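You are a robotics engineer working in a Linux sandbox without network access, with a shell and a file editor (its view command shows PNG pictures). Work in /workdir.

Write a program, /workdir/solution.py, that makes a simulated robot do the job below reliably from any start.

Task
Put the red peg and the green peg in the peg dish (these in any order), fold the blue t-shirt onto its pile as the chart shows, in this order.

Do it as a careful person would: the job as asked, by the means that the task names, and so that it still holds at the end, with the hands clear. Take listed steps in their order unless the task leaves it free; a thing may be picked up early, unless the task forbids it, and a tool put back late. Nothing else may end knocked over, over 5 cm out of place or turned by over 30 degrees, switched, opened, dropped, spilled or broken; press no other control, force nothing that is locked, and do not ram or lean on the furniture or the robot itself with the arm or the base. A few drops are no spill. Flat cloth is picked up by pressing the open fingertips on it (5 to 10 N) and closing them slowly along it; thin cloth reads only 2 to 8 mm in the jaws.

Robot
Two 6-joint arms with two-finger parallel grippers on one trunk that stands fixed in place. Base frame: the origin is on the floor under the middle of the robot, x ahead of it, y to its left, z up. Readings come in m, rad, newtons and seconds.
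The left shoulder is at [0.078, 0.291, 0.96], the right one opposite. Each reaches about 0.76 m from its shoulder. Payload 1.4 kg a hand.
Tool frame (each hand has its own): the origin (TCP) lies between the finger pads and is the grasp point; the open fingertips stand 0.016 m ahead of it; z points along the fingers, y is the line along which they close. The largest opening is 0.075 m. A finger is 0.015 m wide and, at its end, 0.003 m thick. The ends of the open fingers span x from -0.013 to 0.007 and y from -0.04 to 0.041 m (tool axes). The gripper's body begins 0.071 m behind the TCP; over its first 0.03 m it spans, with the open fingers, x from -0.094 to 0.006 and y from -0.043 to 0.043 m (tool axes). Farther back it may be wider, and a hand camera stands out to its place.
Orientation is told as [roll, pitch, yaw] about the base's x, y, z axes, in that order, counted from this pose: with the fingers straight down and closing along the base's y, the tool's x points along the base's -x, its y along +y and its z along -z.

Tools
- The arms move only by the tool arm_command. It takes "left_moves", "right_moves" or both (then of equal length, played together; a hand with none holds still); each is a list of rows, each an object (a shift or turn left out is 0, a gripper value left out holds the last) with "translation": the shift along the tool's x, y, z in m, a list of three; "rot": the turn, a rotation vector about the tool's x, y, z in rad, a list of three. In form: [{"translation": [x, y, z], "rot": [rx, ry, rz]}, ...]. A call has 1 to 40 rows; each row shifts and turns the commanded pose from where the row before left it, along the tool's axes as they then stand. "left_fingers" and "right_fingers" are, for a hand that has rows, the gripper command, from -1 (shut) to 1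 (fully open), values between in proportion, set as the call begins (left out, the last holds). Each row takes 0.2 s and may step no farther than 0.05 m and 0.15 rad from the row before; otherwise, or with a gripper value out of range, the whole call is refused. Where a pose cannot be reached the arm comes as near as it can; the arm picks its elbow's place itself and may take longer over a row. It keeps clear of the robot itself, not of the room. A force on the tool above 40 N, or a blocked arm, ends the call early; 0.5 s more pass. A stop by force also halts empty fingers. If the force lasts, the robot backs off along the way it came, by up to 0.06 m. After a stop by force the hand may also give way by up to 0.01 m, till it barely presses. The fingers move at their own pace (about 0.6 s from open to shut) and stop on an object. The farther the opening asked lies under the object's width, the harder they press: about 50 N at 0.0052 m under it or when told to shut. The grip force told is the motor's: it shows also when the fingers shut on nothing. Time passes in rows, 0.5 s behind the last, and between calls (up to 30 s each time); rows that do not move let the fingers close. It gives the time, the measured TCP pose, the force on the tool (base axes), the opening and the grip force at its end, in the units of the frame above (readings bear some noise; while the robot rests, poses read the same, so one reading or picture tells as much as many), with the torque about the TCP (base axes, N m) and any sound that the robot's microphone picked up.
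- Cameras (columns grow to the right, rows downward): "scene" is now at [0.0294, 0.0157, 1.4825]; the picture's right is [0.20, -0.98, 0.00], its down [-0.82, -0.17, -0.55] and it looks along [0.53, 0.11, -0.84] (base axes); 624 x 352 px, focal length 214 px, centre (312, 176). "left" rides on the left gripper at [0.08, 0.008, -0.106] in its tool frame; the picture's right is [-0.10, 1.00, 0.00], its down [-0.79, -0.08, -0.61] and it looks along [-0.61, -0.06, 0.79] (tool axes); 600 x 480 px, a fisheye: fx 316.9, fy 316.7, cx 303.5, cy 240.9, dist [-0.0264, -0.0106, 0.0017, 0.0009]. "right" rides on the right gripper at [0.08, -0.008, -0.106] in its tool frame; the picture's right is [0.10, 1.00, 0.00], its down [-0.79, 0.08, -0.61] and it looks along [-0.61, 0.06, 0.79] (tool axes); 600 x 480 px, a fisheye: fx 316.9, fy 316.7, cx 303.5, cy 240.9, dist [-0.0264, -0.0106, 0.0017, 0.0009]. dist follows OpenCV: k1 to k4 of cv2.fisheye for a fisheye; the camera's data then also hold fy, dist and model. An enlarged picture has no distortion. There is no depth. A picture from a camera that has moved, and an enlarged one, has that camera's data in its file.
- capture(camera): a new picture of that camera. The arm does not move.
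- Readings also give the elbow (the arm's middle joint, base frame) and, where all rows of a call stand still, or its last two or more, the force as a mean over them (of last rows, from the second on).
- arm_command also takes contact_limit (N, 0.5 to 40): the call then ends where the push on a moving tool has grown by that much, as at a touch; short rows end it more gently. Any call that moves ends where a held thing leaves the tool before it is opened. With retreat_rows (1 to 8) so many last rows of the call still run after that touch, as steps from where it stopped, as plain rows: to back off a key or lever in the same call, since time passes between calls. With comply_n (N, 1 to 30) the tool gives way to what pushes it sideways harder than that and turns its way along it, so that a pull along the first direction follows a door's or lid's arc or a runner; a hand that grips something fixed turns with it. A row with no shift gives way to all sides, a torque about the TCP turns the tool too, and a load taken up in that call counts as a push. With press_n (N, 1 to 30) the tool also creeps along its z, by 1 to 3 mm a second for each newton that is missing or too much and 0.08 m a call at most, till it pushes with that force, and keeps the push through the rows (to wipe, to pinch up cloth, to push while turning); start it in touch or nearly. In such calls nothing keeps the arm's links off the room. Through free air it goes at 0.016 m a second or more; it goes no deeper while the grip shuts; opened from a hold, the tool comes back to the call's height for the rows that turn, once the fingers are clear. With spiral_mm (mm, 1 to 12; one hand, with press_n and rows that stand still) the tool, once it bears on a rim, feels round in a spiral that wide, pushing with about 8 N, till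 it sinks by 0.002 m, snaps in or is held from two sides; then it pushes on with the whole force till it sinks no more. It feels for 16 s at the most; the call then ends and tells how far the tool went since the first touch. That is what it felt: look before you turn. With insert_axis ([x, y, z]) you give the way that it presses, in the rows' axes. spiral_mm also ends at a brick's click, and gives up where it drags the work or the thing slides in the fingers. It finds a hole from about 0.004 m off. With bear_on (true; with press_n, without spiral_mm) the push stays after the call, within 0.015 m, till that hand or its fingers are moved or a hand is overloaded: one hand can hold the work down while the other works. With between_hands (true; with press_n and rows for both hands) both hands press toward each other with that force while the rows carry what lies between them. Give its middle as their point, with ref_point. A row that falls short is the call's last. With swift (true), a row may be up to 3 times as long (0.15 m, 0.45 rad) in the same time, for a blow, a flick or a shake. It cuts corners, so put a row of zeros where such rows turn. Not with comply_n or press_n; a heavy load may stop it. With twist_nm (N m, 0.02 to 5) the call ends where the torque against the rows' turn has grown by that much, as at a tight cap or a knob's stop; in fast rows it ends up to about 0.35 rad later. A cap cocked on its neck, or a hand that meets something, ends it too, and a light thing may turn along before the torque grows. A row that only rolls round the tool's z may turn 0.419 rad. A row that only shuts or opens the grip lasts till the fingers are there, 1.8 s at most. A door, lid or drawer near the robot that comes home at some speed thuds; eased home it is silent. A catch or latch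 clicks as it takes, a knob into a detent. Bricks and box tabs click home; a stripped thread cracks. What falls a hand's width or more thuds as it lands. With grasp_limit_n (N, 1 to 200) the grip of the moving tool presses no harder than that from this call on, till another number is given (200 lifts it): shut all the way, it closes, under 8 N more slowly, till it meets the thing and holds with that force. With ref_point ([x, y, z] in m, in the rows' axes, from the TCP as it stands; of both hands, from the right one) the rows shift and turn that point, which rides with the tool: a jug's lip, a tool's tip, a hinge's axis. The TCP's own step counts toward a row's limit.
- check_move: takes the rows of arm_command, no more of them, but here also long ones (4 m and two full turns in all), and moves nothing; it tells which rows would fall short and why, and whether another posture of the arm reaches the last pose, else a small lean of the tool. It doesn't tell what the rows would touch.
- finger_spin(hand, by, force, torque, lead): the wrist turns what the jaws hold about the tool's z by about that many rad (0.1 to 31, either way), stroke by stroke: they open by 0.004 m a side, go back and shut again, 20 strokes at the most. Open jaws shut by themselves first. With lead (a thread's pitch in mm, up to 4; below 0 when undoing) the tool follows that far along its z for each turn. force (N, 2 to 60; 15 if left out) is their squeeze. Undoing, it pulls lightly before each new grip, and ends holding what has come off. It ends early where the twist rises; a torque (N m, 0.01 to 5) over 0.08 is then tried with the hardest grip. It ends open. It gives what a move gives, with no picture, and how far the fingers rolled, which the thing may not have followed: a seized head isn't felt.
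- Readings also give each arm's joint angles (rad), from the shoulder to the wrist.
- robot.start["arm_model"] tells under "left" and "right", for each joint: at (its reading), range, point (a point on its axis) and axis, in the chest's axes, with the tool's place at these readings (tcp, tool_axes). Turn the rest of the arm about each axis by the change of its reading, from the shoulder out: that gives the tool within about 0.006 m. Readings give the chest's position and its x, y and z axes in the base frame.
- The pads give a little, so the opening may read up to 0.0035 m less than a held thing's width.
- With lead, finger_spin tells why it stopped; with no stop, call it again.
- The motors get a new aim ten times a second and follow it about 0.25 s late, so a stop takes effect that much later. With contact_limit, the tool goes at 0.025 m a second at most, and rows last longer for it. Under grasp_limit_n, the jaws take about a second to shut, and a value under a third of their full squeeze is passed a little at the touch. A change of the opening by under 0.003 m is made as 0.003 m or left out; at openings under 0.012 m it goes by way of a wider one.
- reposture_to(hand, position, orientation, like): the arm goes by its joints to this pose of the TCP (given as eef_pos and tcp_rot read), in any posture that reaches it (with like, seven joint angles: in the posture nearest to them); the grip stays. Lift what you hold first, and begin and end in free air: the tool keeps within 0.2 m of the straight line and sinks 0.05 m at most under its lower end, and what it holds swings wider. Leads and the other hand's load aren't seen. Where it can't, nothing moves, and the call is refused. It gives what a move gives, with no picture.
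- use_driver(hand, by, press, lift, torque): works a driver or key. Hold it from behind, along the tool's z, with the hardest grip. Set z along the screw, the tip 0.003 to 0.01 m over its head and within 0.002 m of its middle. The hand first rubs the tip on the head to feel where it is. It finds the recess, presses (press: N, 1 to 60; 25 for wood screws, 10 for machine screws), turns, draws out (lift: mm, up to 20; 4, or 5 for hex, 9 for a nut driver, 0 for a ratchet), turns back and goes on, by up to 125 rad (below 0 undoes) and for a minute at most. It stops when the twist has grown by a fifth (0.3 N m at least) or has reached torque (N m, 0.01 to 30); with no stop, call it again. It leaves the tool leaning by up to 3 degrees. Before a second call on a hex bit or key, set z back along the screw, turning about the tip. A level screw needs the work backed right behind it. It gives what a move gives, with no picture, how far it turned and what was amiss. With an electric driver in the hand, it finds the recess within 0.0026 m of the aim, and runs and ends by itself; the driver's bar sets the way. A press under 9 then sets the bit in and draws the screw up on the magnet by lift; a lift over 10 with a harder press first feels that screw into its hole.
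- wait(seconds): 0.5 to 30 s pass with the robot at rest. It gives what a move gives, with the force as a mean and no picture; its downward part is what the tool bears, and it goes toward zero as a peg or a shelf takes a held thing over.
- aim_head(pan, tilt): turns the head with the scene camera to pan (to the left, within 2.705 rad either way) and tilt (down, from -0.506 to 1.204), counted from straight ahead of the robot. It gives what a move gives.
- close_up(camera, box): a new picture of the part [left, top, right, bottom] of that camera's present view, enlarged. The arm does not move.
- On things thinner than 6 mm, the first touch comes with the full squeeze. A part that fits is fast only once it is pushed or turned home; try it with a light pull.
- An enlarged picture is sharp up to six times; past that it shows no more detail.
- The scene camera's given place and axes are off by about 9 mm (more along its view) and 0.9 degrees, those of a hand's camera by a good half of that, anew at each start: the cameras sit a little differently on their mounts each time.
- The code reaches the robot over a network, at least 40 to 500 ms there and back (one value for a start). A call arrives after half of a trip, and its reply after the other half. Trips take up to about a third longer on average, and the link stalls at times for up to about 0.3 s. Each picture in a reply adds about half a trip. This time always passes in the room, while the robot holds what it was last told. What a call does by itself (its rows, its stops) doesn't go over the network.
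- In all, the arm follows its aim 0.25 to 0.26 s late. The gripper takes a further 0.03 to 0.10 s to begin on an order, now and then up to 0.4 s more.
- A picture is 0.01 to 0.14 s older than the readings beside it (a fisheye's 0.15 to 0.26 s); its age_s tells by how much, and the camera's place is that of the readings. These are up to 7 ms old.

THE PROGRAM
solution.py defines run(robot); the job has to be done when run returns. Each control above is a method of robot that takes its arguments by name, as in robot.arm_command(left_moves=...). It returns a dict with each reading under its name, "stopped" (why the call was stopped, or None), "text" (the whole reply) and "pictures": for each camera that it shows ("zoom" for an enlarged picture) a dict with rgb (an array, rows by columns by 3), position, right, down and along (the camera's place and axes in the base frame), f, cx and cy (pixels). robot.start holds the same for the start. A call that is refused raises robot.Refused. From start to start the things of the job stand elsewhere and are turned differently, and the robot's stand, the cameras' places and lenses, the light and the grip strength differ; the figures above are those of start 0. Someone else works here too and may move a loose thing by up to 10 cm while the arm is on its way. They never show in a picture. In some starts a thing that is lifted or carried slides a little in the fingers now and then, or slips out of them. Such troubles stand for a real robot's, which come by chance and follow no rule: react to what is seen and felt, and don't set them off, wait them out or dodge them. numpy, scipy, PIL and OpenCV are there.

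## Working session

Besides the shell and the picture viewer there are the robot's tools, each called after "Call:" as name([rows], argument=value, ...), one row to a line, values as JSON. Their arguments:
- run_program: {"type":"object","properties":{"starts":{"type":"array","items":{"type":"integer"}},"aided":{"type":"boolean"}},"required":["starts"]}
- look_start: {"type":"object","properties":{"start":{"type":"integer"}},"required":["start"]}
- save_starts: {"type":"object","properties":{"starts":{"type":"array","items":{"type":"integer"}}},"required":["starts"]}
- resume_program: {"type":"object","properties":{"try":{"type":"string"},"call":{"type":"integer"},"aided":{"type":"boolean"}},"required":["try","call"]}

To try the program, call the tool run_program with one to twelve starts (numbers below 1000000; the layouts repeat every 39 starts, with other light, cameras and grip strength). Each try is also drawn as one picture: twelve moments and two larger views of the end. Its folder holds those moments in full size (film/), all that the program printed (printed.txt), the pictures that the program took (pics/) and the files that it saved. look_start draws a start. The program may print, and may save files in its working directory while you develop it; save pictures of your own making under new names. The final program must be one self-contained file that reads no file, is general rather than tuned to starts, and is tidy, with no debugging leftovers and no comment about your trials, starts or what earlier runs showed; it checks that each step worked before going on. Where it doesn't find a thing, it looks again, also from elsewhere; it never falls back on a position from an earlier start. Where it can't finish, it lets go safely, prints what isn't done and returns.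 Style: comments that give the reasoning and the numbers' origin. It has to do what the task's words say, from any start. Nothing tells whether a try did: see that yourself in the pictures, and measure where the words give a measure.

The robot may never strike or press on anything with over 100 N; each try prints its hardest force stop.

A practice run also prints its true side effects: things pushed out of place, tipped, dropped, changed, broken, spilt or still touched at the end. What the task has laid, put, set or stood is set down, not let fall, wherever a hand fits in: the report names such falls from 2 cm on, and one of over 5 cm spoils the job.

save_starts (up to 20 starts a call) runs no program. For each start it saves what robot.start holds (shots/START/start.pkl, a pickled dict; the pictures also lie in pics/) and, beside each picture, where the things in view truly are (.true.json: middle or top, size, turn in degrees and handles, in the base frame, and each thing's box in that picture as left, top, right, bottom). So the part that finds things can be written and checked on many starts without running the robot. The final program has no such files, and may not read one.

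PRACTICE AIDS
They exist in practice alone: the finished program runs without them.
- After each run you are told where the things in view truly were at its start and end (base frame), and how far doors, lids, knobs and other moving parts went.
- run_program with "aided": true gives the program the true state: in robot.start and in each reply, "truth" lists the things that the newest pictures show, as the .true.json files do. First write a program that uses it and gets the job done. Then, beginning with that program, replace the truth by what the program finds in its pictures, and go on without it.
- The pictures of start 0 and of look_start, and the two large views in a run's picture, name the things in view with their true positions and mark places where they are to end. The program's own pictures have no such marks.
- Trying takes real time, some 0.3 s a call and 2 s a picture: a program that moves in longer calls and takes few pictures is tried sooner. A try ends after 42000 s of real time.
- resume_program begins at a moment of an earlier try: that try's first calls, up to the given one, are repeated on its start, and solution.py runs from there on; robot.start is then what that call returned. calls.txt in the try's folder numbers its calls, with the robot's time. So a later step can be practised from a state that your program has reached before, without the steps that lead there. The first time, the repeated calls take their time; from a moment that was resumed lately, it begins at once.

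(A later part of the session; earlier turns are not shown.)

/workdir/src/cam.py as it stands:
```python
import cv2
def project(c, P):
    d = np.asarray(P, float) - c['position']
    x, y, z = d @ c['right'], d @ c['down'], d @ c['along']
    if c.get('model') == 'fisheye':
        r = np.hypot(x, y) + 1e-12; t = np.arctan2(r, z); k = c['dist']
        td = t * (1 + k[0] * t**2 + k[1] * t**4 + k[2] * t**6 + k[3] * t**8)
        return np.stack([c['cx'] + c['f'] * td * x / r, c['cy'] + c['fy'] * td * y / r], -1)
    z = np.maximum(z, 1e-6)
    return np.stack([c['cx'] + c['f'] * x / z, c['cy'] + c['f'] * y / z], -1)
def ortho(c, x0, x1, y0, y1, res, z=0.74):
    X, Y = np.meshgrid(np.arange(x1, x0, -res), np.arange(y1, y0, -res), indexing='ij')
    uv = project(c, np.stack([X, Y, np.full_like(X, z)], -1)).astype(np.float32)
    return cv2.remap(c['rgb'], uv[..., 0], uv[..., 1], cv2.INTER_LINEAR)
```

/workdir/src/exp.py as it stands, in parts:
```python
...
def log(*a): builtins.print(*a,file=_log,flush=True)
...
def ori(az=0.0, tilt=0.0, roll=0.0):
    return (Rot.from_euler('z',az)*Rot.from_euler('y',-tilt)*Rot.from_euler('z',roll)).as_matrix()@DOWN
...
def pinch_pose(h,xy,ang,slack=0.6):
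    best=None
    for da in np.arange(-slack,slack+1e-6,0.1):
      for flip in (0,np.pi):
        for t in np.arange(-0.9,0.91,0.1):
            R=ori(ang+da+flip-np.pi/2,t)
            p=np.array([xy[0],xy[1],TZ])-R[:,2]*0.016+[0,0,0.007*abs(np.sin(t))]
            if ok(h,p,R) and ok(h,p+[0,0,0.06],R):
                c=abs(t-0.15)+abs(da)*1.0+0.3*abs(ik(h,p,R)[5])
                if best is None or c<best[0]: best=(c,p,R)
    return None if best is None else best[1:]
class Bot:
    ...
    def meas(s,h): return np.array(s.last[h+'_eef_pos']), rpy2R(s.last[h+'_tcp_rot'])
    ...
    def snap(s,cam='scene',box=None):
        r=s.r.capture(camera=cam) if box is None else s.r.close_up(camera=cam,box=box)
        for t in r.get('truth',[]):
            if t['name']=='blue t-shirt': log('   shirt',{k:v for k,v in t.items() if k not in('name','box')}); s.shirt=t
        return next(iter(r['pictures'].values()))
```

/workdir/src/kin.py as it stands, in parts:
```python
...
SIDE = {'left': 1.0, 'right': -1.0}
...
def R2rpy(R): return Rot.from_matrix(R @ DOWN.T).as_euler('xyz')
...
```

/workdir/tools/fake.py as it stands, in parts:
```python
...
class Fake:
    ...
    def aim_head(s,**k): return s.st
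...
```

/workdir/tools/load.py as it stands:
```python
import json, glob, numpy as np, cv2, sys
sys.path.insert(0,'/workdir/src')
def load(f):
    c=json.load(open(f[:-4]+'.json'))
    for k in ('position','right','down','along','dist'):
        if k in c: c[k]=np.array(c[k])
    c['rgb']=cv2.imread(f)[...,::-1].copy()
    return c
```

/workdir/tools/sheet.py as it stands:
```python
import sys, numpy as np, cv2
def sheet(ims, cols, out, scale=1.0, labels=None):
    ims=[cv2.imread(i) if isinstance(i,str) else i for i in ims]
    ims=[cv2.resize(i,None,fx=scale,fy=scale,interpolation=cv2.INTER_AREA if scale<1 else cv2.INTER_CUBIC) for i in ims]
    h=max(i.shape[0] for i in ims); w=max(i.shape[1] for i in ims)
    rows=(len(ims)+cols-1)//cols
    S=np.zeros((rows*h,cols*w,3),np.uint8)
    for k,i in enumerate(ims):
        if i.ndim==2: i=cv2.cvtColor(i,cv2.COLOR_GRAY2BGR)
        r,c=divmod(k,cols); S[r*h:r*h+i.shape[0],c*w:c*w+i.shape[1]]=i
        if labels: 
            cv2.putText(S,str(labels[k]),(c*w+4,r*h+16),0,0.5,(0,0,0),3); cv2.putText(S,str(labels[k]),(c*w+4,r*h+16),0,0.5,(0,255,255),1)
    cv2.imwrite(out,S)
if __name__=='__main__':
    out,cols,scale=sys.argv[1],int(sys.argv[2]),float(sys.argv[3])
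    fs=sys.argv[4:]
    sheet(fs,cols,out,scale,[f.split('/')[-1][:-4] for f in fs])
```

View /workdir/view/a.png

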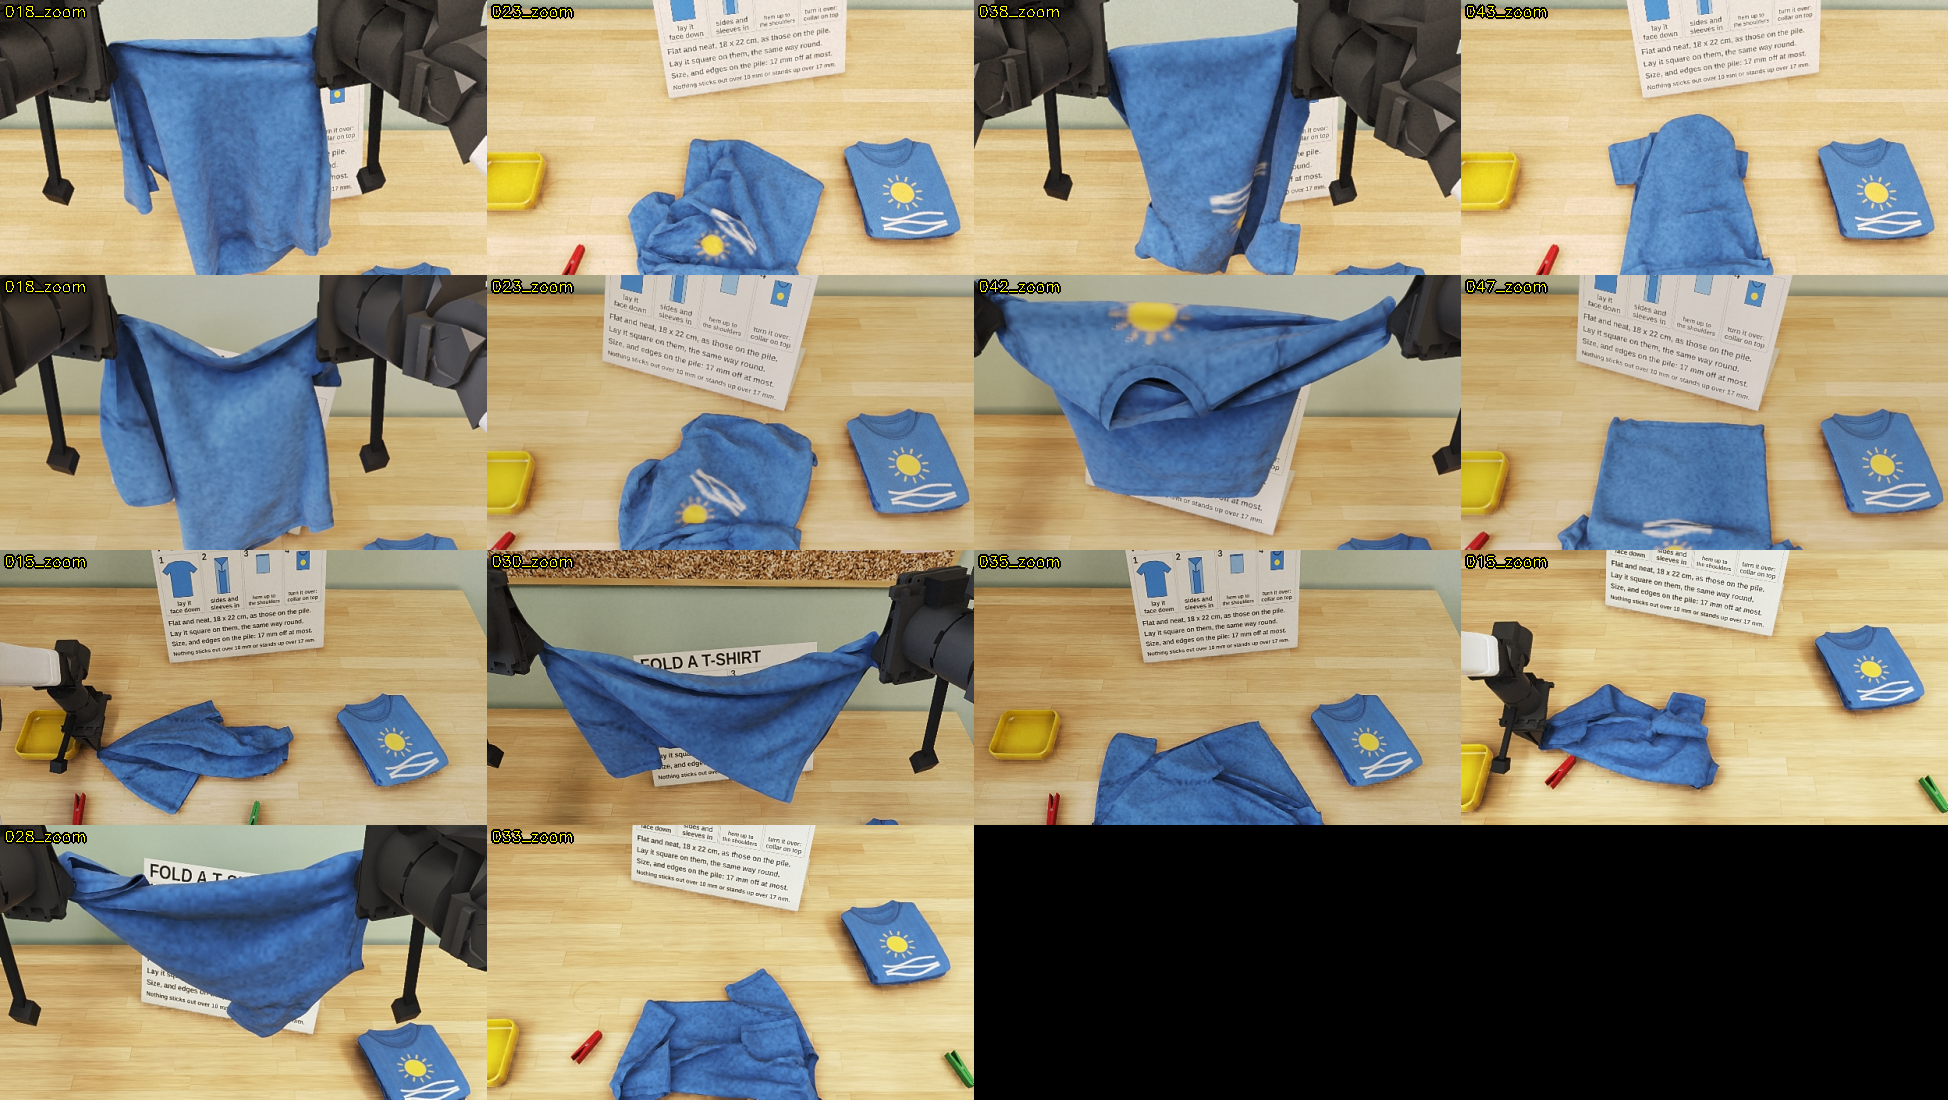

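View /workdir/view/b.png

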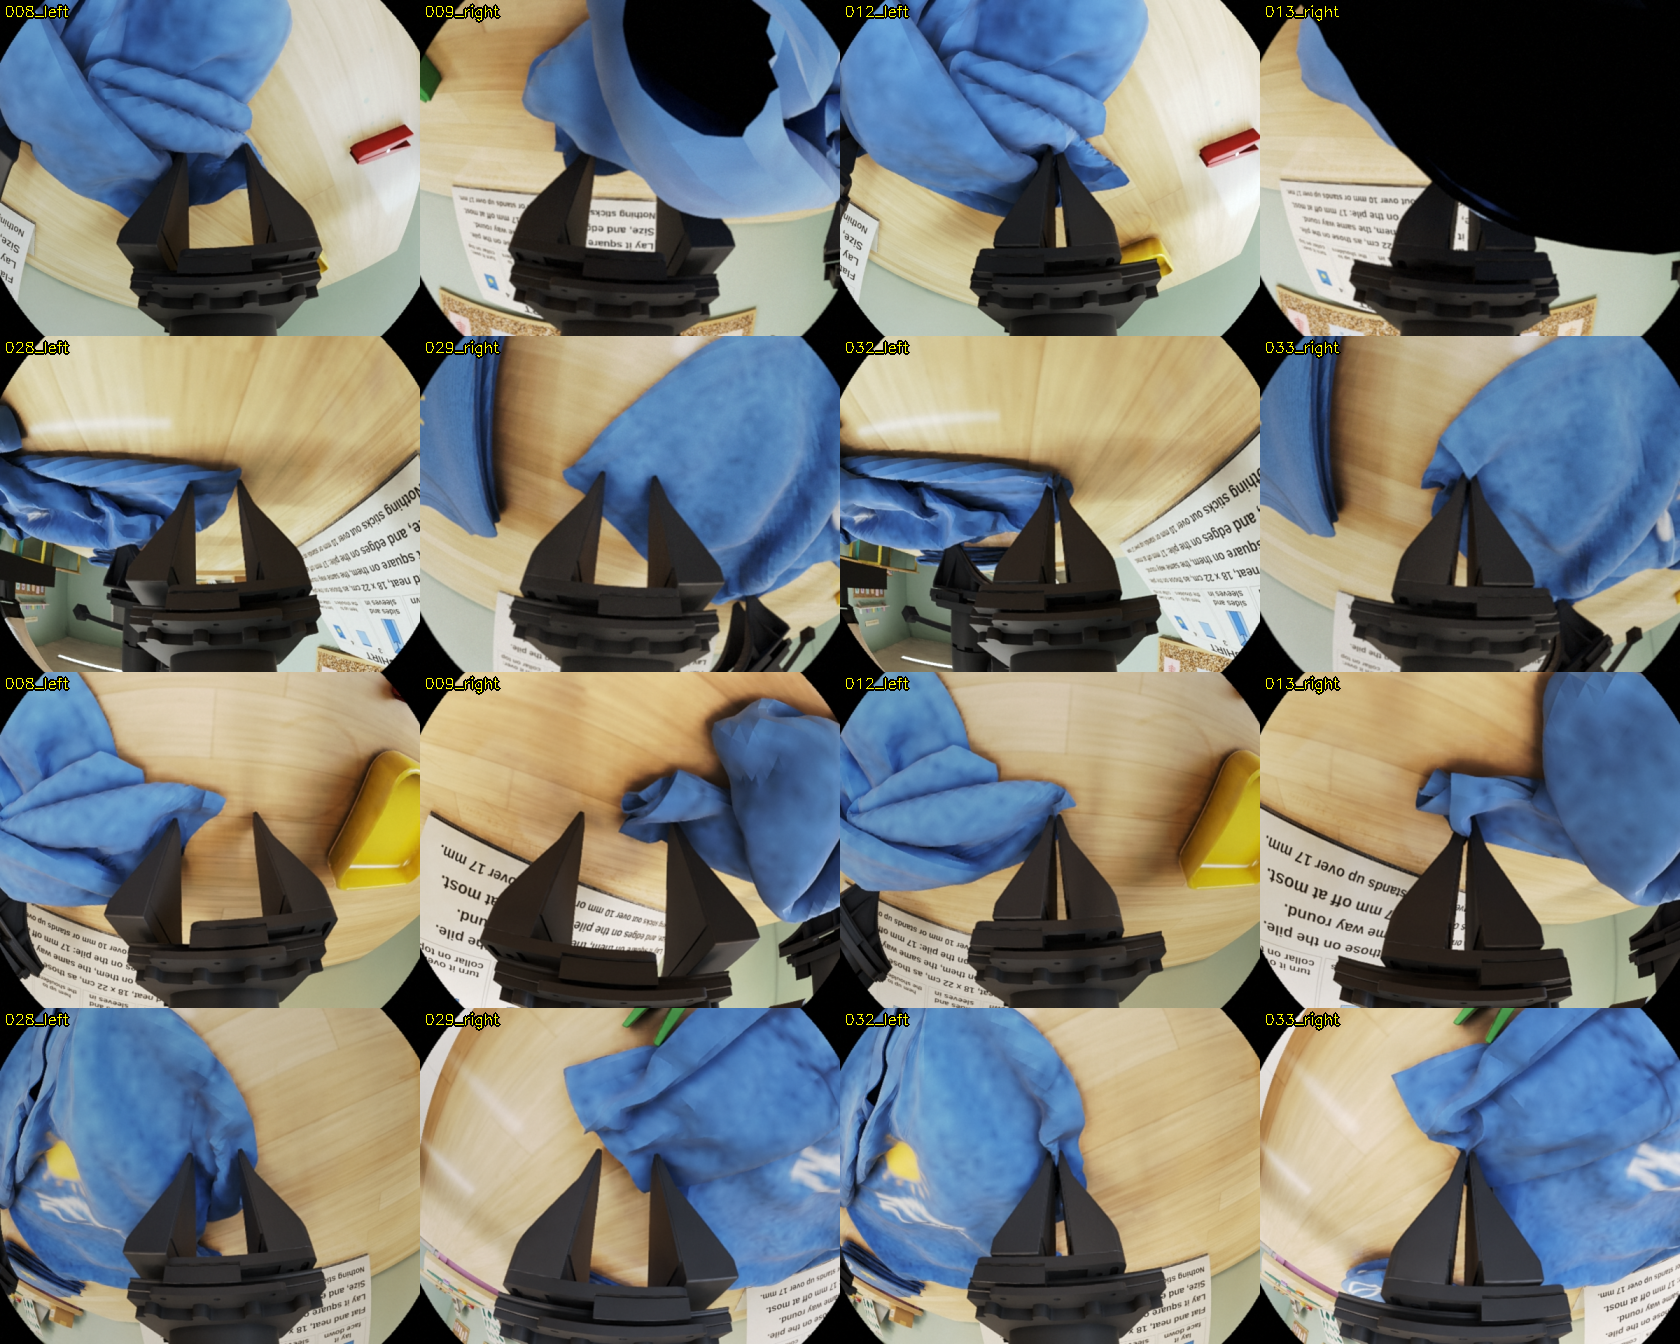

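```bash
cd /workdir; for s in 2 25 5 6; do grep shirt runs/006_start$s/log.txt | tail -1 | sed 's/.*own_corners/own/'; done; python3 - <<'E'
import sys; sys.path.insert(0,'tools')
from load import *; from sheet import sheet
exec(open('src/cam.py').read())
ims=[]
for s in [2,25,5]:
    f=sorted(glob.glob(f'runs/006_start{s}/pics/*zoom.png'))[-1]
    c=load(f); o=ortho(c,0.3,0.7,-0.3,0.3,0.001,0.745)[...,::-1].copy()
    ims.append(o)
for s in [2,25,5]:
    ims.append(cv2.imread(sorted(glob.glob(f'runs/006_start{s}/film/*.png'))[-1]))
for s in [2,25,5]:
    ims.append(cv2.imread(sorted(glob.glob(f'runs/006_start{s}/pics/*zoom.png'))[-2]))
sheet(ims,3,'view/a.png',1)
E
grep -B1 -A3 spread runs/006_start25/log.txt | cut -c1-330 | tail -22
```

```text
own': [[0.309, -0.092, 0.754], [0.284, 0.135, 0.756], [0.577, 0.184, 0.746], [0.538, -0.072, 0.741]], 'lies_open': 0.58, 'neck': [0.612, 0.036, 0.742]}
own': [[0.564, -0.124, 0.754], [0.581, 0.176, 0.753], [0.285, 0.22, 0.741], [0.275, -0.172, 0.75]], 'lies_open': 0.75, 'neck': [0.265, 0.048, 0.742]}
own': [[0.264, -0.223, 0.742], [0.523, -0.106, 0.742], [0.48, 0.233, 0.743], [0.464, 0.045, 0.753]], 'lies_open': 0.63, 'neck': [0.295, 0.23, 0.753]}
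own': [[0.449, 0.091, 0.746], [0.286, 0.1, 0.754], [0.433, -0.141, 0.753], [0.559, -0.097, 0.745]], 'lies_open': 0.54, 'neck': [0.31, -0.17, 0.742]}
   left p=[0.5045 0.1682 1.222 ] err=[  4.5  -1.8 -28. ] rerr=[ 0.3  1.9 -0. ] F=[3.9, -1.4, 3.3] T=[0.03, 0.07, 0.05] w=0.0035 gf=15.8
   right p=[ 0.5046 -0.1258  1.2277] err=[  4.6   4.2 -22.3] rerr=[-1.2  2.1 -1. ] F=[1.7, 1.1, 1.8] T=[-0.01, 0.07, -0.11] w=0.0019 gf=59.4
   !! stops so far: 1, the hardest at 40 N
spread 0.3 0.294
t=48.8 rows 1 real 18.9  None
   left p=[0.5044 0.1922 1.2219] err=[  4.4  -2.8 -28.1] rerr=[ 0.1  1.9 -0.2] F=[3.3, -2.2, 3.3] T=[-0.01, 0.07, 0.01] w=0.0035 gf=16.5
   right p=[ 0.5049 -0.151   1.2277] err=[  4.9   4.  -22.3] rerr=[-1.1  2.2 -0.9] F=[2.1, 1.3, 3.0] T=[0.0, 0.05, -0.12] w=0.0019 gf=58.9
   !! stops so far: 1, the hardest at 40 N
spread 0.35 0.3432
t=49.7 rows 1 real 16.7  None
   left p=[0.5042 0.2142 1.2236] err=[  4.2  -5.8 -26.4] rerr=[-0.3  1.7 -0.7] F=[2.3, -1.8, 1.6] T=[0.0, 0.05, 0.03] w=0.0038 gf=16.8
   right p=[ 0.5048 -0.1718  1.2273] err=[  4.8   8.2 -22.7] rerr=[-0.8  2.4  0. ] F=[-0.6, 1.5, -0.4] T=[0.01, -0.01, -0.12] w=0.0019 gf=58.5
   !! stops so far: 1, the hardest at 40 N
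spread 0.39999999999999997 0.386
t=50.6 rows 1 real 14.1  None
   left p=[0.5032 0.228  1.2241] err=[  3.2 -17.  -25.9] rerr=[-1.1  1.8 -3.2] F=[1.1, -3.5, -0.4] T=[-0.04, 0.01, -0.04] w=0.0038 gf=16.6
   right p=[ 0.5028 -0.1851  1.2294] err=[  2.8  19.9 -20.6] rerr=[0.1 2.1 2.4] F=[3.4, 3.8, 2.1] T=[0.01, 0.01, -0.05] w=0.0019 gf=59.0
   !! stops so far: 1, the hardest at 40 N
spread 0.44999999999999996 0.4131
   shirt {'centre': [0.523, 0.055, 1.134], 'corners': [[0.543, 0.248, 1.237], [0.502, 0.226, 1.209], [0.508, -0.181, 1.2], [0.531, -0.176, 1.228]], 'top_z': 1.252, 'own_corners': [[0.562, -0.068, 0.949], [0.565, 0.176, 0.965], [0.523, 0.22, 1.207], [0.517, -0.178, 1.212]], 'lies_open': 0.21, 'neck': [0.466, 0.069, 1.132]}
   shirt {'centre': [0.523, 0.055, 1.134], 'corners': [[0.543, 0.248, 1.237], [0.502, 0.226, 1.209], [0.508, -0.181, 1.2], [0.531, -0.176, 1.228]], 'top_z': 1.252, 'own_corners': [[0.561, -0.071, 0.948], [0.565, 0.176, 0.965], [0.523, 0.22, 1.207], [0.517, -0.178, 1.212]], 'lies_open': 0.2, 'neck': [0.468, 0.069, 1.131]}
t=55.3 rows 17 real 55.7  None
```

View /workdir/view/a.png

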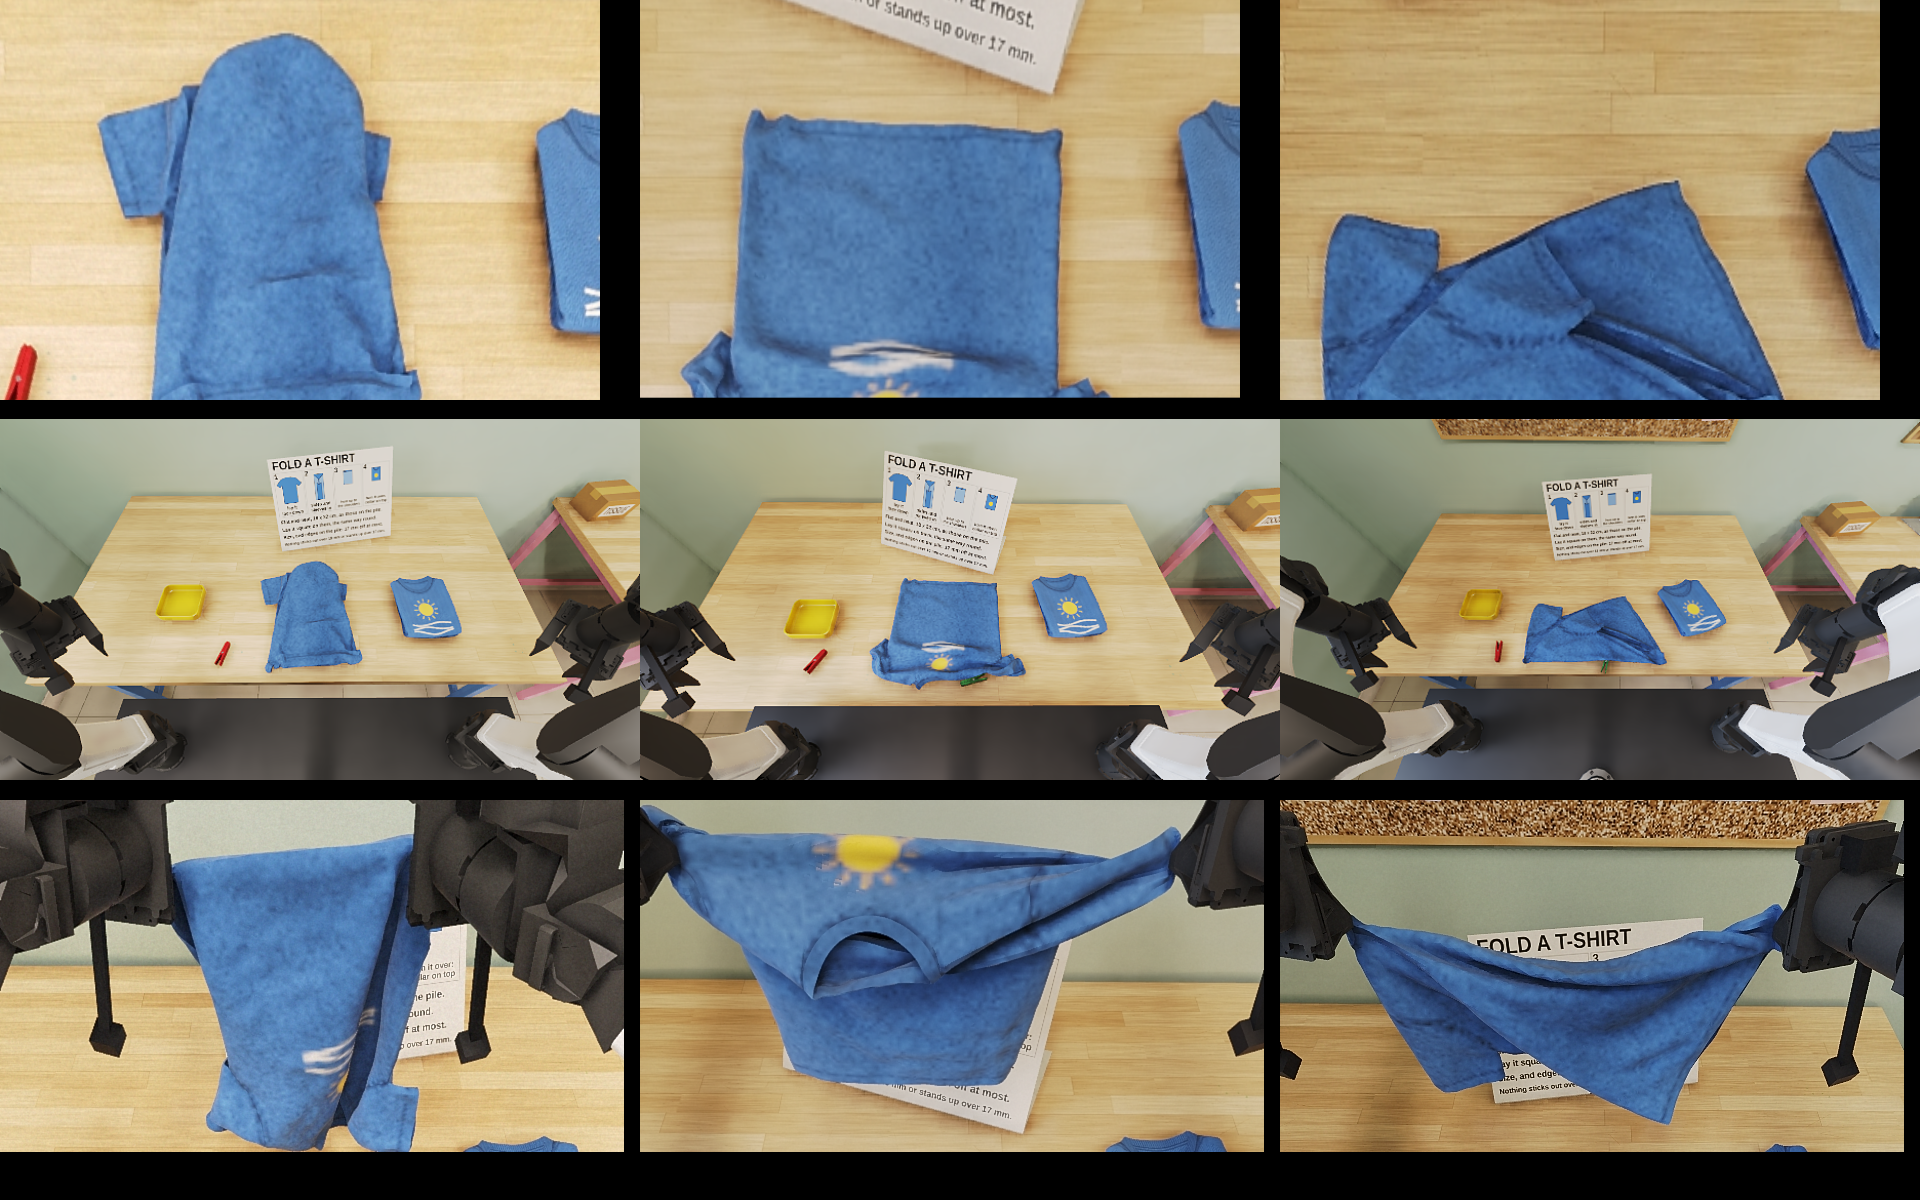

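```bash
cd /workdir; python3 - <<'E'
s=open('src/exp.py').read()
s=s.replace("np.arange(-0.9,0.91,0.1)","np.arange(-0.35,0.66,0.1)")
open('src/exp.py','w').write(s)
E
cat > e.py <<'E'
PARK={'left':([0.2,0.45,1.0],ori(0.8,0.2)),'right':([0.2,-0.45,1.0],ori(-0.8,0.2))}
def outline(b):
    c=b.snap('scene',[136,75,488,273])
    o=ortho(c,0.1,0.9,-0.6,0.6,0.002,0.745).astype(int)
    m=((o[...,2]>o[...,0]+25)&(o[...,2]>o[...,1]+8)).astype(np.uint8)
    X,Y=np.meshgrid(np.arange(0.9,0.1,-0.002),np.arange(0.6,-0.6,-0.002),indexing='ij')
    m[(abs(X-b.pile[0]-0.02)<0.17)&(abs(Y-b.pile[1])<0.115)]=0
    n,l,st,_=cv2.connectedComponentsWithStats(m); m=l==1+np.argmax(st[1:,4])
    log('area',m.sum()*4e-6)
    return np.stack([X[m],Y[m]],1)
def pinch(b,pts,P,width=0.04,inset=0.012,dirs=None,slack=1.6):
    g={}
    for h,xy in pts.items():
        xy=np.array(xy[:2]); near=P[np.linalg.norm(P-xy,axis=1)<0.05]
        d=near.mean(0)-xy if len(near) else np.array([1.0,0]); d/=np.linalg.norm(d)
        g[h]=pinch_pose(h,xy+d*inset,np.arctan2(d[1],d[0]) if dirs is None else dirs,slack) or pinch_pose(h,xy+d*inset,0,1.6)
        log('pinch',h,xy,d,None if g[h] is None else R2rpy(g[h][1]))
        if g[h] is None: raise StopIteration
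    b.go(fingers=width/0.0375-1,opts=dict(swift=True),step=0.09,rstep=0.3,**{h:[(p+[0,0,0.07],R)] for h,(p,R) in g.items()})
    b.go(n=[2,2,1],**{h:[(p+[0,0,0.012],R),(p-[0,0,0.008],R),(p-[0,0,b.press],R)] for h,(p,R) in g.items()})
    for h in g: b.snap(h)
    b.go(n=1,fingers=-1,**{h:(None,None) for h in g})
    for h in g: b.snap(h)
def release(b,hs):
    b.go(fingers=-0.2,n=[1,2],**{h:[(None,None),(b.cmd[h][0]+[0,0,0.09],None)] for h in hs})
    b.go(opts=dict(swift=True),step=0.1,rstep=0.35,**{h:PARK[h] for h in hs})
def line(b,h,y0=0.02):
    s=SIDE[h]; p=b.cmd[h][0]
    b.go(**{h:[([p[0],p[1],0.9],None),([0.45,y0-0.1*s,1.1],ori(-0.6*s,1.0)),([0.45,y0-0.15*s,1.27],ori(-0.8*s,1.4)),([0.45,y0,1.05],ori(-0.5*s,0.8)),([0.45,y0+0.2*s,0.85],ori(0,0.3)),([0.45,y0+0.28*s,0.79],ori(0,0.2))]})
seq=lambda L:{h:[u[h] for u in L] for h in SIDE}
def both(b,d0,dmax,y0=0.02,shake=False,z=1.25,xe=0.25,away=False):
    up=lambda d,x,z,t:{h:([x,y0+SIDE[h]*d/2,z],ori(-0.2*SIDE[h],t)) for h in SIDE}
    b.go(**seq([{h:(b.cmd[h][0]+[0,0,0.1],None) for h in SIDE},up(d0,0.48,1.05,0.9),up(d0,0.5,z,1.3)]))
    d=d0
    while d<dmax-0.001:
        d=min(d+0.05,dmax); r=b.go(**up(d,0.5,z,1.3))
        dm=b.meas('left')[0][1]-b.meas('right')[0][1]
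        log('spread',d,dm)
        if r['stopped'] or d-dm>0.022: break
    d=b.meas('left')[0][1]-b.meas('right')[0][1]+0.005
    b.snap('scene',[162,0,462,190])
    if shake:
        b.go(opts=dict(swift=True),step=0.149,rstep=0.44,**seq([up(d,0.5,z-0.12,1.3),up(d,0.5,z+0.02,1.3),up(d,0.5,z-0.12,1.3),up(d,0.5,z,1.3),up(d,0.5,z,1.3)]))
        b.snap('scene',[162,0,462,190])
    if away: b.go(**seq([up(d,0.3,z-0.03,1.0),up(d,0.40,1.03,0.8),up(d,0.56,0.84,0.55),up(d,0.645,0.775,0.6)]))
    else: b.go(**seq([up(d,0.62,z-0.04,1.3),up(d,0.56,1.05,1.0),up(d,0.38,0.86,0.4),up(d,xe,0.772,0.1)]))
def lr(a,c): return {'left':a,'right':c} if a[1]>c[1] else {'left':c,'right':a}
def far(P,p): return P[np.argmax(np.linalg.norm(P-np.array(p[:2]),axis=1))]
def run(robot):
    try: go(robot)
    except StopIteration: log('unreachable')
def go(robot):
    b=Bot(robot)
    T={t['name']:t for t in robot.start['truth']}; sh=T['blue t-shirt']; b.pile=T['folded blue t-shirt']['centre']
    key={0.461:2,0.47:4,0.441:5,0.429:38,0.403:32,0.444:25}[sh['centre'][0]]
    y0={2:0.06,4:0.03,5:0.06,38:-0.06,32:0.03,25:0.06}[key]; xe={2:0.25,4:0.29,5:0.25,38:0.23,32:0.22,25:0.23}[key]
    b.press=0.015 if key in (2,4,5) else 0.022
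    b.go(**PARK); robot.aim_head(pan=0,tilt=1.0)
    # pegs out of the way
    for t in robot.start['truth']:
        if t['name']=='peg' and abs(t['centre'][1]-y0)<0.27:
            c=np.array(t['centre']); h='left' if c[1]>y0 else 'right'
            p,R=pinch_pose(h,c[:2],np.radians(t['yaw'])+np.pi/2,0.0)
            b.go(fingers=0.2,**{h:[(p+[0,0,0.1],R),(p+[0,0,0.004],R)]}); b.go(n=1,fingers=-1,**{h:(None,None)})
            q=np.array([0.3,0.6*SIDE[h],0.764])
            b.go(**{h:[(p+[0,0,0.12],R),(q+[0,0,0.12],ori(0.8*SIDE[h])),(q,ori(0.8*SIDE[h]))]}); release(b,[h])
    P=outline(b); oc=np.array(sh['own_corners'])[:,:2]
    cen=np.array(sh['centre'][:2]); a6=np.arctan2(0.073+0.031,0.472-0.633); a=np.arctan2(*(oc[2]-oc[3])[::-1])-a6
    M=np.array([[np.cos(a),-np.sin(a)],[np.sin(a),np.cos(a)]])
    loc=lambda x,y: cen+M@(np.array([x,y])-[0.542,0.009])
    pinch(b,{'left':loc(0.462,0.126)},P,0.04); line(b,'left',y0); P=outline(b)
    oc=np.array(b.shirt['own_corners'])[:,:2]; k=int(np.argmin(oc[:2,1]))
    pinch(b,{'right':oc[k]},P,0.04); both(b,0.35,0.6,y0,z=1.15,xe=0.32)
    release(b,['left']); P=outline(b); oc=np.array(b.shirt['own_corners'])[:,:2]
    pinch(b,{'left':oc[1-k]},P,0.03); both(b,0.25,0.33,y0,shake=key in (2,5,38),xe=xe,away=key in(4,38)); release(b,list(SIDE))
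    P=outline(b); oc=np.array(b.shirt['own_corners'])[:,:2]
    if b.shirt['lies_open']<0.88:
        pinch(b,lr(*oc[:2]),P,0.03); both(b,0.25,0.33,y0,shake=True,xe=xe); release(b,list(SIDE))
        P=outline(b); oc=np.array(b.shirt['own_corners'])[:,:2]
    if b.shirt['lies_open']<0.75: return
    b.snap('scene',[212,110,412,260])
    c=oc[:2].mean(0); ax=np.array(b.shirt['neck'][:2])-c; ax/=np.linalg.norm(ax); lat=np.array([-ax[1],ax[0]])
    for s in (1,-1):
        oc=np.array(b.shirt['own_corners'])[:,:2]
        hem=max(oc[:2],key=lambda p:s*(p@lat)); sl=max(oc[2:],key=lambda p:s*(p@lat))
        own='left' if s*lat[1]>0 else 'right'; oth='right' if own=='left' else 'left'
        pts={own:hem,oth:sl} if hem[0]>sl[0] else {own:sl,oth:hem}
        pinch(b,pts,P,0.03,0.015,dirs=np.arctan2(lat[1],lat[0]),slack=1.0)
        W={h:[] for h in SIDE}
        for h in SIDE:
            p=b.meas(h)[0]; r=s*((p[:2]-c)@lat)-0.09
            for a in np.linspace(0,np.pi,8)[1:]:
                W[h].append((np.r_[p[:2]-s*lat*r*(1-np.cos(a)),0.757+0.8*r*np.sin(a)+0.012*a/np.pi],None))
        b.go(**W); b.snap('scene',[136,75,488,273]); release(b,list(SIDE)); P=outline(b); b.snap('scene',[212,110,412,260])
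E
cat src/kin.py src/cam.py src/exp.py e.py > solution.py; python3 tools/fake.py 2 4 5 38 32 25
```

```text
2 time 135.90000000000006
4 time 103.70000000000006
5 time 106.80000000000001
38 time 138.30000000000004
32 time 155.6000000000001
25 time 114.50000000000006
```

Call:
run_program(starts=[2,4,5,38,32,25], aided=true)

```text
start 2: the program ran to its end; ended at 55 s after 36 calls; force stops 0; side effects: gw tee is still touched; picture: runs/007_start2/film.png
truly, at the start (base frame, m): peg middle [0.312, 0.27, 0.748], turned -15.0 degrees; peg dish top [0.48, 0.43, 0.744], turned -90.0 degrees; peg middle [0.446, -0.081, 0.748], turned 12.0 degrees; blue t-shirt middle [0.461, 0.1, 0.766], its own corners (two of the hem, then the upper outer ends) [[0.479, 0.093, 0.741], [0.446, 0.151, 0.741], [0.424, 0.187, 0.745], [0.526, 0.025, 0.741]], the middle of its top edge [0.463, 0.215, 0.741], 24% lying open; folded blue t-shirt middle [0.463, -0.336, 0.771], turned -86.0 degrees; folded blue t-shirt middle [0.476, -0.341, 0.75], turned -88.0 degrees; peg dish middle [0.48, 0.43, 0.755], turned -90.0 degrees
truly, at the end (base frame, m): peg middle [0.31, 0.591, 0.748], turned 50.0 degrees; peg dish top [0.48, 0.43, 0.744], turned -90.0 degrees; blue t-shirt middle [0.377, -0.228, 0.768], its own corners (two of the hem, then the upper outer ends) [[0.439, -0.244, 0.763], [0.479, -0.22, 0.789], [0.443, -0.168, 0.746], [0.378, -0.262, 0.793]], the middle of its top edge [0.467, -0.212, 0.787], 14% lying open; folded blue t-shirt middle [0.465, -0.336, 0.771], turned -78.0 degrees; folded blue t-shirt middle [0.476, -0.341, 0.75], turned -88.0 degrees; peg dish middle [0.48, 0.43, 0.755], turned -90.0 degrees

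start 4: the program ran to its end; ended at 68 s after 60 calls; force stops 0; side effects: none; picture: runs/007_start4/film.png
truly, at the start (base frame, m): peg middle [0.376, 0.173, 0.748], turned 27.0 degrees; peg dish top [0.446, 0.405, 0.744], turned -170.0 degrees; peg middle [0.345, -0.433, 0.748], turned 60.0 degrees; blue t-shirt middle [0.47, -0.047, 0.766], its own corners (two of the hem, then the upper outer ends) [[0.489, -0.051, 0.741], [0.447, 0.001, 0.741], [0.42, 0.034, 0.745], [0.546, -0.11, 0.741]], the middle of its top edge [0.453, 0.067, 0.741], 24% lying open; folded blue t-shirt middle [0.541, -0.366, 0.771], turned -101.0 degrees; folded blue t-shirt middle [0.549, -0.379, 0.75], turned -104.0 degrees; peg dish middle [0.446, 0.405, 0.755], turned -170.0 degrees
truly, at the end (base frame, m): peg dish top [0.446, 0.405, 0.744], turned -170.0 degrees; peg middle [0.345, -0.433, 0.748], turned 60.0 degrees; blue t-shirt middle [0.447, -0.048, 0.769], its own corners (two of the hem, then the upper outer ends) [[0.482, -0.038, 0.741], [0.428, 0.008, 0.741], [0.435, 0.043, 0.747], [0.524, -0.016, 0.744]], the middle of its top edge [0.367, -0.004, 0.768], 20% lying open; peg dish middle [0.446, 0.405, 0.755], turned -170.0 degrees; folded blue t-shirt middle [0.541, -0.366, 0.771], turned -101.0 degrees; folded blue t-shirt middle [0.549, -0.379, 0.75], turned -104.0 degrees

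start 5: the program ran to its end; ended at 60 s after 44 calls; force stops 0; side effects: none; picture: runs/007_start5/film.png
truly, at the start (base frame, m): peg middle [0.301, 0.33, 0.748], turned -173.0 degrees; peg dish top [0.48, 0.43, 0.744], turned -90.0 degrees; peg middle [0.287, -0.029, 0.748], turned -13.0 degrees; blue t-shirt middle [0.441, 0.107, 0.766], its own corners (two of the hem, then the upper outer ends) [[0.457, 0.097, 0.741], [0.435, 0.16, 0.741], [0.421, 0.2, 0.745], [0.491, 0.022, 0.741]], the middle of its top edge [0.463, 0.22, 0.741], 24% lying open; peg dish middle [0.48, 0.43, 0.755], turned -90.0 degrees; folded blue t-shirt middle [0.473, -0.338, 0.771], turned -71.0 degrees; folded blue t-shirt middle [0.486, -0.339, 0.75], turned -73.0 degrees
truly, at the end (base frame, m): peg middle [0.301, 0.33, 0.748], turned -173.0 degrees; peg dish top [0.48, 0.43, 0.744], turned -90.0 degrees; peg middle [0.3, -0.586, 0.748], turned -44.0 degrees; blue t-shirt middle [0.622, -0.121, 0.767], its own corners (two of the hem, then the upper outer ends) [[0.675, -0.187, 0.755], [0.526, -0.14, 0.747], [0.684, -0.156, 0.741], [0.704, -0.141, 0.743]], the middle of its top edge [0.597, -0.003, 0.746], 20% lying open

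start 38: the program ran to its end; ended at 93 s after 49 calls; force stops 0; side effects: none; picture: runs/007_start38/film.png
truly, at the start (base frame, m): peg middle [0.257, -0.106, 0.748], turned 66.0 degrees; peg dish top [0.43, 0.28, 0.744], turned -90.0 degrees; peg middle [0.382, -0.269, 0.748], turned -4.0 degrees; blue t-shirt middle [0.429, -0.063, 0.766], its own corners (two of the hem, then the upper outer ends) [[0.447, -0.068, 0.741], [0.408, -0.014, 0.741], [0.382, 0.02, 0.745], [0.502, -0.13, 0.741]], the middle of its top edge [0.417, 0.051, 0.741], 24% lying open; folded blue t-shirt middle [0.446, -0.42, 0.771], turned -88.0 degrees; folded blue t-shirt middle [0.457, -0.427, 0.75], turned -91.0 degrees; peg dish middle [0.43, 0.28, 0.755], turned -90.0 degrees
truly, at the end (base frame, m): peg middle [0.299, -0.602, 0.748], turned -41.0 degrees; peg dish top [0.43, 0.28, 0.744], turned -90.0 degrees; peg middle [0.299, -0.602, 0.764], turned -44.0 degrees; blue t-shirt middle [0.417, -0.207, 0.757], its own corners (two of the hem, then the upper outer ends) [[0.671, -0.207, 0.759], [0.382, -0.22, 0.8], [0.412, -0.223, 0.741], [0.431, -0.181, 0.741]], the middle of its top edge [0.237, -0.181, 0.746], 31% lying open; folded blue t-shirt middle [0.446, -0.42, 0.771], turned -88.0 degrees; folded blue t-shirt middle [0.457, -0.427, 0.75], turned -91.0 degrees; peg dish middle [0.43, 0.28, 0.755], turned -90.0 degrees

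start 32: the program ran to its end; ended at 59 s after 45 calls; force stops 0; side effects: none; picture: runs/007_start32/film.png
truly, at the start (base frame, m): peg middle [0.211, 0.211, 0.748], turned 130.0 degrees; peg dish top [0.38, 0.38, 0.744], turned -90.0 degrees; peg middle [0.186, 0.04, 0.748], turned -125.0 degrees; blue t-shirt middle [0.403, -0.017, 0.766], its own corners (two of the hem, then the upper outer ends) [[0.421, -0.02, 0.741], [0.376, 0.029, 0.741], [0.346, 0.059, 0.745], [0.483, -0.074, 0.741]], the middle of its top edge [0.377, 0.095, 0.741], 24% lying open; peg dish middle [0.38, 0.38, 0.755], turned -90.0 degrees; folded blue t-shirt middle [0.432, -0.347, 0.771], turned -88.0 degrees; folded blue t-shirt middle [0.443, -0.354, 0.75], turned -91.0 degrees
truly, at the end (base frame, m): peg middle [0.211, 0.211, 0.748], turned 130.0 degrees; peg dish top [0.38, 0.38, 0.744], turned -90.0 degrees; peg middle [0.186, 0.04, 0.748], turned -125.0 degrees; blue t-shirt middle [0.441, -0.33, 0.808], its own corners (two of the hem, then the upper outer ends) [[0.535, -0.366, 0.786], [0.506, -0.418, 0.783], [0.493, -0.393, 0.782], [0.524, -0.346, 0.812]], the middle of its top edge [0.452, -0.324, 0.805], 20% lying open; folded blue t-shirt middle [0.432, -0.347, 0.771], turned -88.0 degrees; folded blue t-shirt middle [0.443, -0.354, 0.75], turned -91.0 degrees; peg dish middle [0.38, 0.38, 0.755], turned -90.0 degrees

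start 25: the program ran to its end; ended at 77 s after 44 calls; force stops 0; side effects: none; picture: runs/007_start25/film.png
truly, at the start (base frame, m): peg middle [0.303, 0.389, 0.748], turned -30.0 degrees; peg dish top [0.43, 0.43, 0.744], turned -90.0 degrees; peg middle [0.252, -0.04, 0.748], turned 113.0 degrees; blue t-shirt middle [0.444, 0.131, 0.766], its own corners (two of the hem, then the upper outer ends) [[0.461, 0.121, 0.741], [0.437, 0.184, 0.741], [0.422, 0.223, 0.745], [0.497, 0.047, 0.741]], the middle of its top edge [0.464, 0.244, 0.741], 24% lying open; peg dish middle [0.43, 0.43, 0.755], turned -90.0 degrees; folded blue t-shirt middle [0.479, -0.333, 0.771], turned -83.0 degrees
truly, at the end (base frame, m): peg middle [0.303, 0.397, 0.748], turned -8.0 degrees; peg dish top [0.43, 0.43, 0.744], turned -90.0 degrees; peg middle [0.252, -0.04, 0.748], turned 113.0 degrees; blue t-shirt middle [0.507, 0.343, 0.763], its own corners (two of the hem, then the upper outer ends) [[0.523, 0.214, 0.746], [0.523, 0.291, 0.742], [0.493, 0.381, 0.751], [0.566, 0.433, 0.741]], the middle of its top edge [0.339, 0.367, 0.769], 28% lying open; peg dish middle [0.43, 0.43, 0.755], turned -90.0 degrees; folded blue t-shirt middle [0.479, -0.333, 0.771], turned -83.0 degrees; folded blue t-shirt middle [0.492, -0.335, 0.75], turned -86.0 degrees
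```

```bash
cd /workdir; for s in 2 4 5 38 32 25; do echo == $s; grep -E "area|unreach|stopped|out of reach" runs/007_start$s/log.txt | cut -c1-100 | tr '\n' ';'; echo; done; python3 tools/sheet.py view/a.png 6 0.52 $(for s in 2 4 5 38 32 25; do ls runs/007_start$s/pics/*zoom.png | tail -n +2; done)
```

```text
== 2
   !! stopped in row 14 (left hand): the held thing left the tool; the commanded pose is now the mea;area 0.034811999999999996;   !! stopped in row 3 (left hand): the held thing left the tool; the commanded pose is now the meas;area 0.034956;area 0.012652;unreachable;
== 4
area 0.034012;   !! stopped in row 15 (left hand): the held thing left the tool; the commanded pose is now the mea;area 0.027916;   !! right hand out of reach, approached as far as the arm can: row 6 (row 6: the arm would meet th;   !! right hand out of reach, approached as far as the arm can: row 11 (row 11: the arm would meet ;area 0.028064;   !! right hand out of reach, approached as far as the arm can: row 13 (row 13: joint 5 at its end ;   !! right hand out of reach, approached as far as the arm can: row 1 (row 1: joint 5 at its end (1;   !! right hand out of reach, approached as far as the arm can: row 2 (row 2: joint 5 at its end (1;   !! right hand out of reach, approached as far as the arm can: row 1 (row 1: joint 5 at its end (1;area 0.0281;   !! left hand out of reach, approached as far as the arm can: row 4 (row 4: the arm would meet the;   !! right hand out of reach, approached as far as the arm can: row 4 (row 4: the arm would meet th;   !! left hand out of reach, approached as far as the arm can: row 3 (row 3: the arm would meet the;   !! left hand out of reach, approached as far as the arm can: row 2 (row 2: the arm would meet the;   !! left hand out of reach, approached as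 far as the arm can: row 14 (row 14: the arm would meet t;   !! right hand out of reach, approached as far as the arm can: row 3 (row 3: joint 4 at its end (1;   !! left hand out of reach, approached as far as the arm can: row 1 (row 1: the arm would meet the;   !! right hand out of reach, approached as far as the arm can: row 1 (row 1: joint 4 at its end (1;area 0.028012;
== 5
area 0.03514;area 0.060335999999999994;area 0.059519999999999997;   !! left hand out of reach, approached as far as the arm can: row 7 (row 7: the arm would meet the;   !! left hand out of reach, approached as far as the arm can: row 1 (row 1: the arm would meet the;   !! left hand out of reach, approached as far as the arm can: row 16 (row 16: the arm can't take t;   !! left hand out of reach, approached as far as the arm can: row 2 (row 2: the arm can't take tha;   !! left hand out of reach, approached as far as the arm can: row 2 (row 2: the arm can't take tha;   !! left hand out of reach, approached as far as the arm can: row 3 (row 3: the arm can't take tha;area 0.032232;unreachable;
== 38
area 0.035595999999999996;area 0.07024;area 0.091488;area 0.04512;unreachable;
== 32
   !! left hand out of reach, approached as far as the arm can: row 7 (row 7: the arm would meet the;   !! left hand out of reach, approached as far as the arm can: row 5 (row 5: joint 4 at its end (1 ;   !! left hand out of reach, approached as far as the arm can: row 2 (row 2: joint 4 at its end (1 ;   !! left hand out of reach, approached as far as the arm can: row 1 (row 1: joint 4 at its end (1 ;   !! left hand out of reach, approached as far as the arm can: row 1 (row 1: joint 4 at its end (1 ;   !! left hand out of reach, approached as far as the arm can: row 1 (row 1: joint 4 at its end (1 ;   !! left hand out of reach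, approached as far as the arm can: row 2 (row 2: joint 4 at its end (1 ;   !! left hand out of reach, approached as far as the arm can: row 1 (row 1: joint 4 at its end (1 ;area 0.034228;   !! left hand out of reach, approached as far as the arm can: row 5 (row 5: the arm would meet the;   !! left hand out of reach, approached as far as the arm can: row 1 (row 1: the arm would meet the;   !! left hand out of reach, approached as far as the arm can: row 8 (row 8: the arm would meet the;area 0.034207999999999995;   !! left hand out of reach, approached as far as the arm can: row 1 (row 1: joint 4 at its end (1 ;   !! left hand out of reach, approached as far as the arm can: row 1 (row 1: the arm would meet the;   !! left hand out of reach, approached as far as the arm can: row 2 (row 2: the arm would meet the;   !! left hand out of reach, approached as far as the arm can: row 3 (row 3: joint 4 at its end (1 ;area 0.02818;   !! left hand out of reach, approached as far as the arm can: row 4 (row 4: the arm would meet the;   !! stopped in row 5 (left hand): the arm was blocked (forearm on the robot's body); the commanded;   !! left hand out of reach, approached as far as the arm can: row 9 (row 9: the arm would meet the;   !! left hand out of reach, approached as far as the arm can: row 15 (row 15: the arm would meet t;   !! left hand out of reach, approached as far as the arm can: row 2 (row 2: joint 4 at its end (1 ;area 0.0013;unreachable;
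== 25
   !! right hand out of reach, approached as far as the arm can: row 23 (row 23: the arm would meet ;area 0.035907999999999995;area 0.060323999999999996;area 0.048184;   !! stopped in row 6 (left hand): the held thing left the tool; the commanded pose is now the meas;   !! left hand out of reach, approached as far as the arm can: row 1 (row 1: the arm would meet the;area 0.023507999999999998;unreachable;
```

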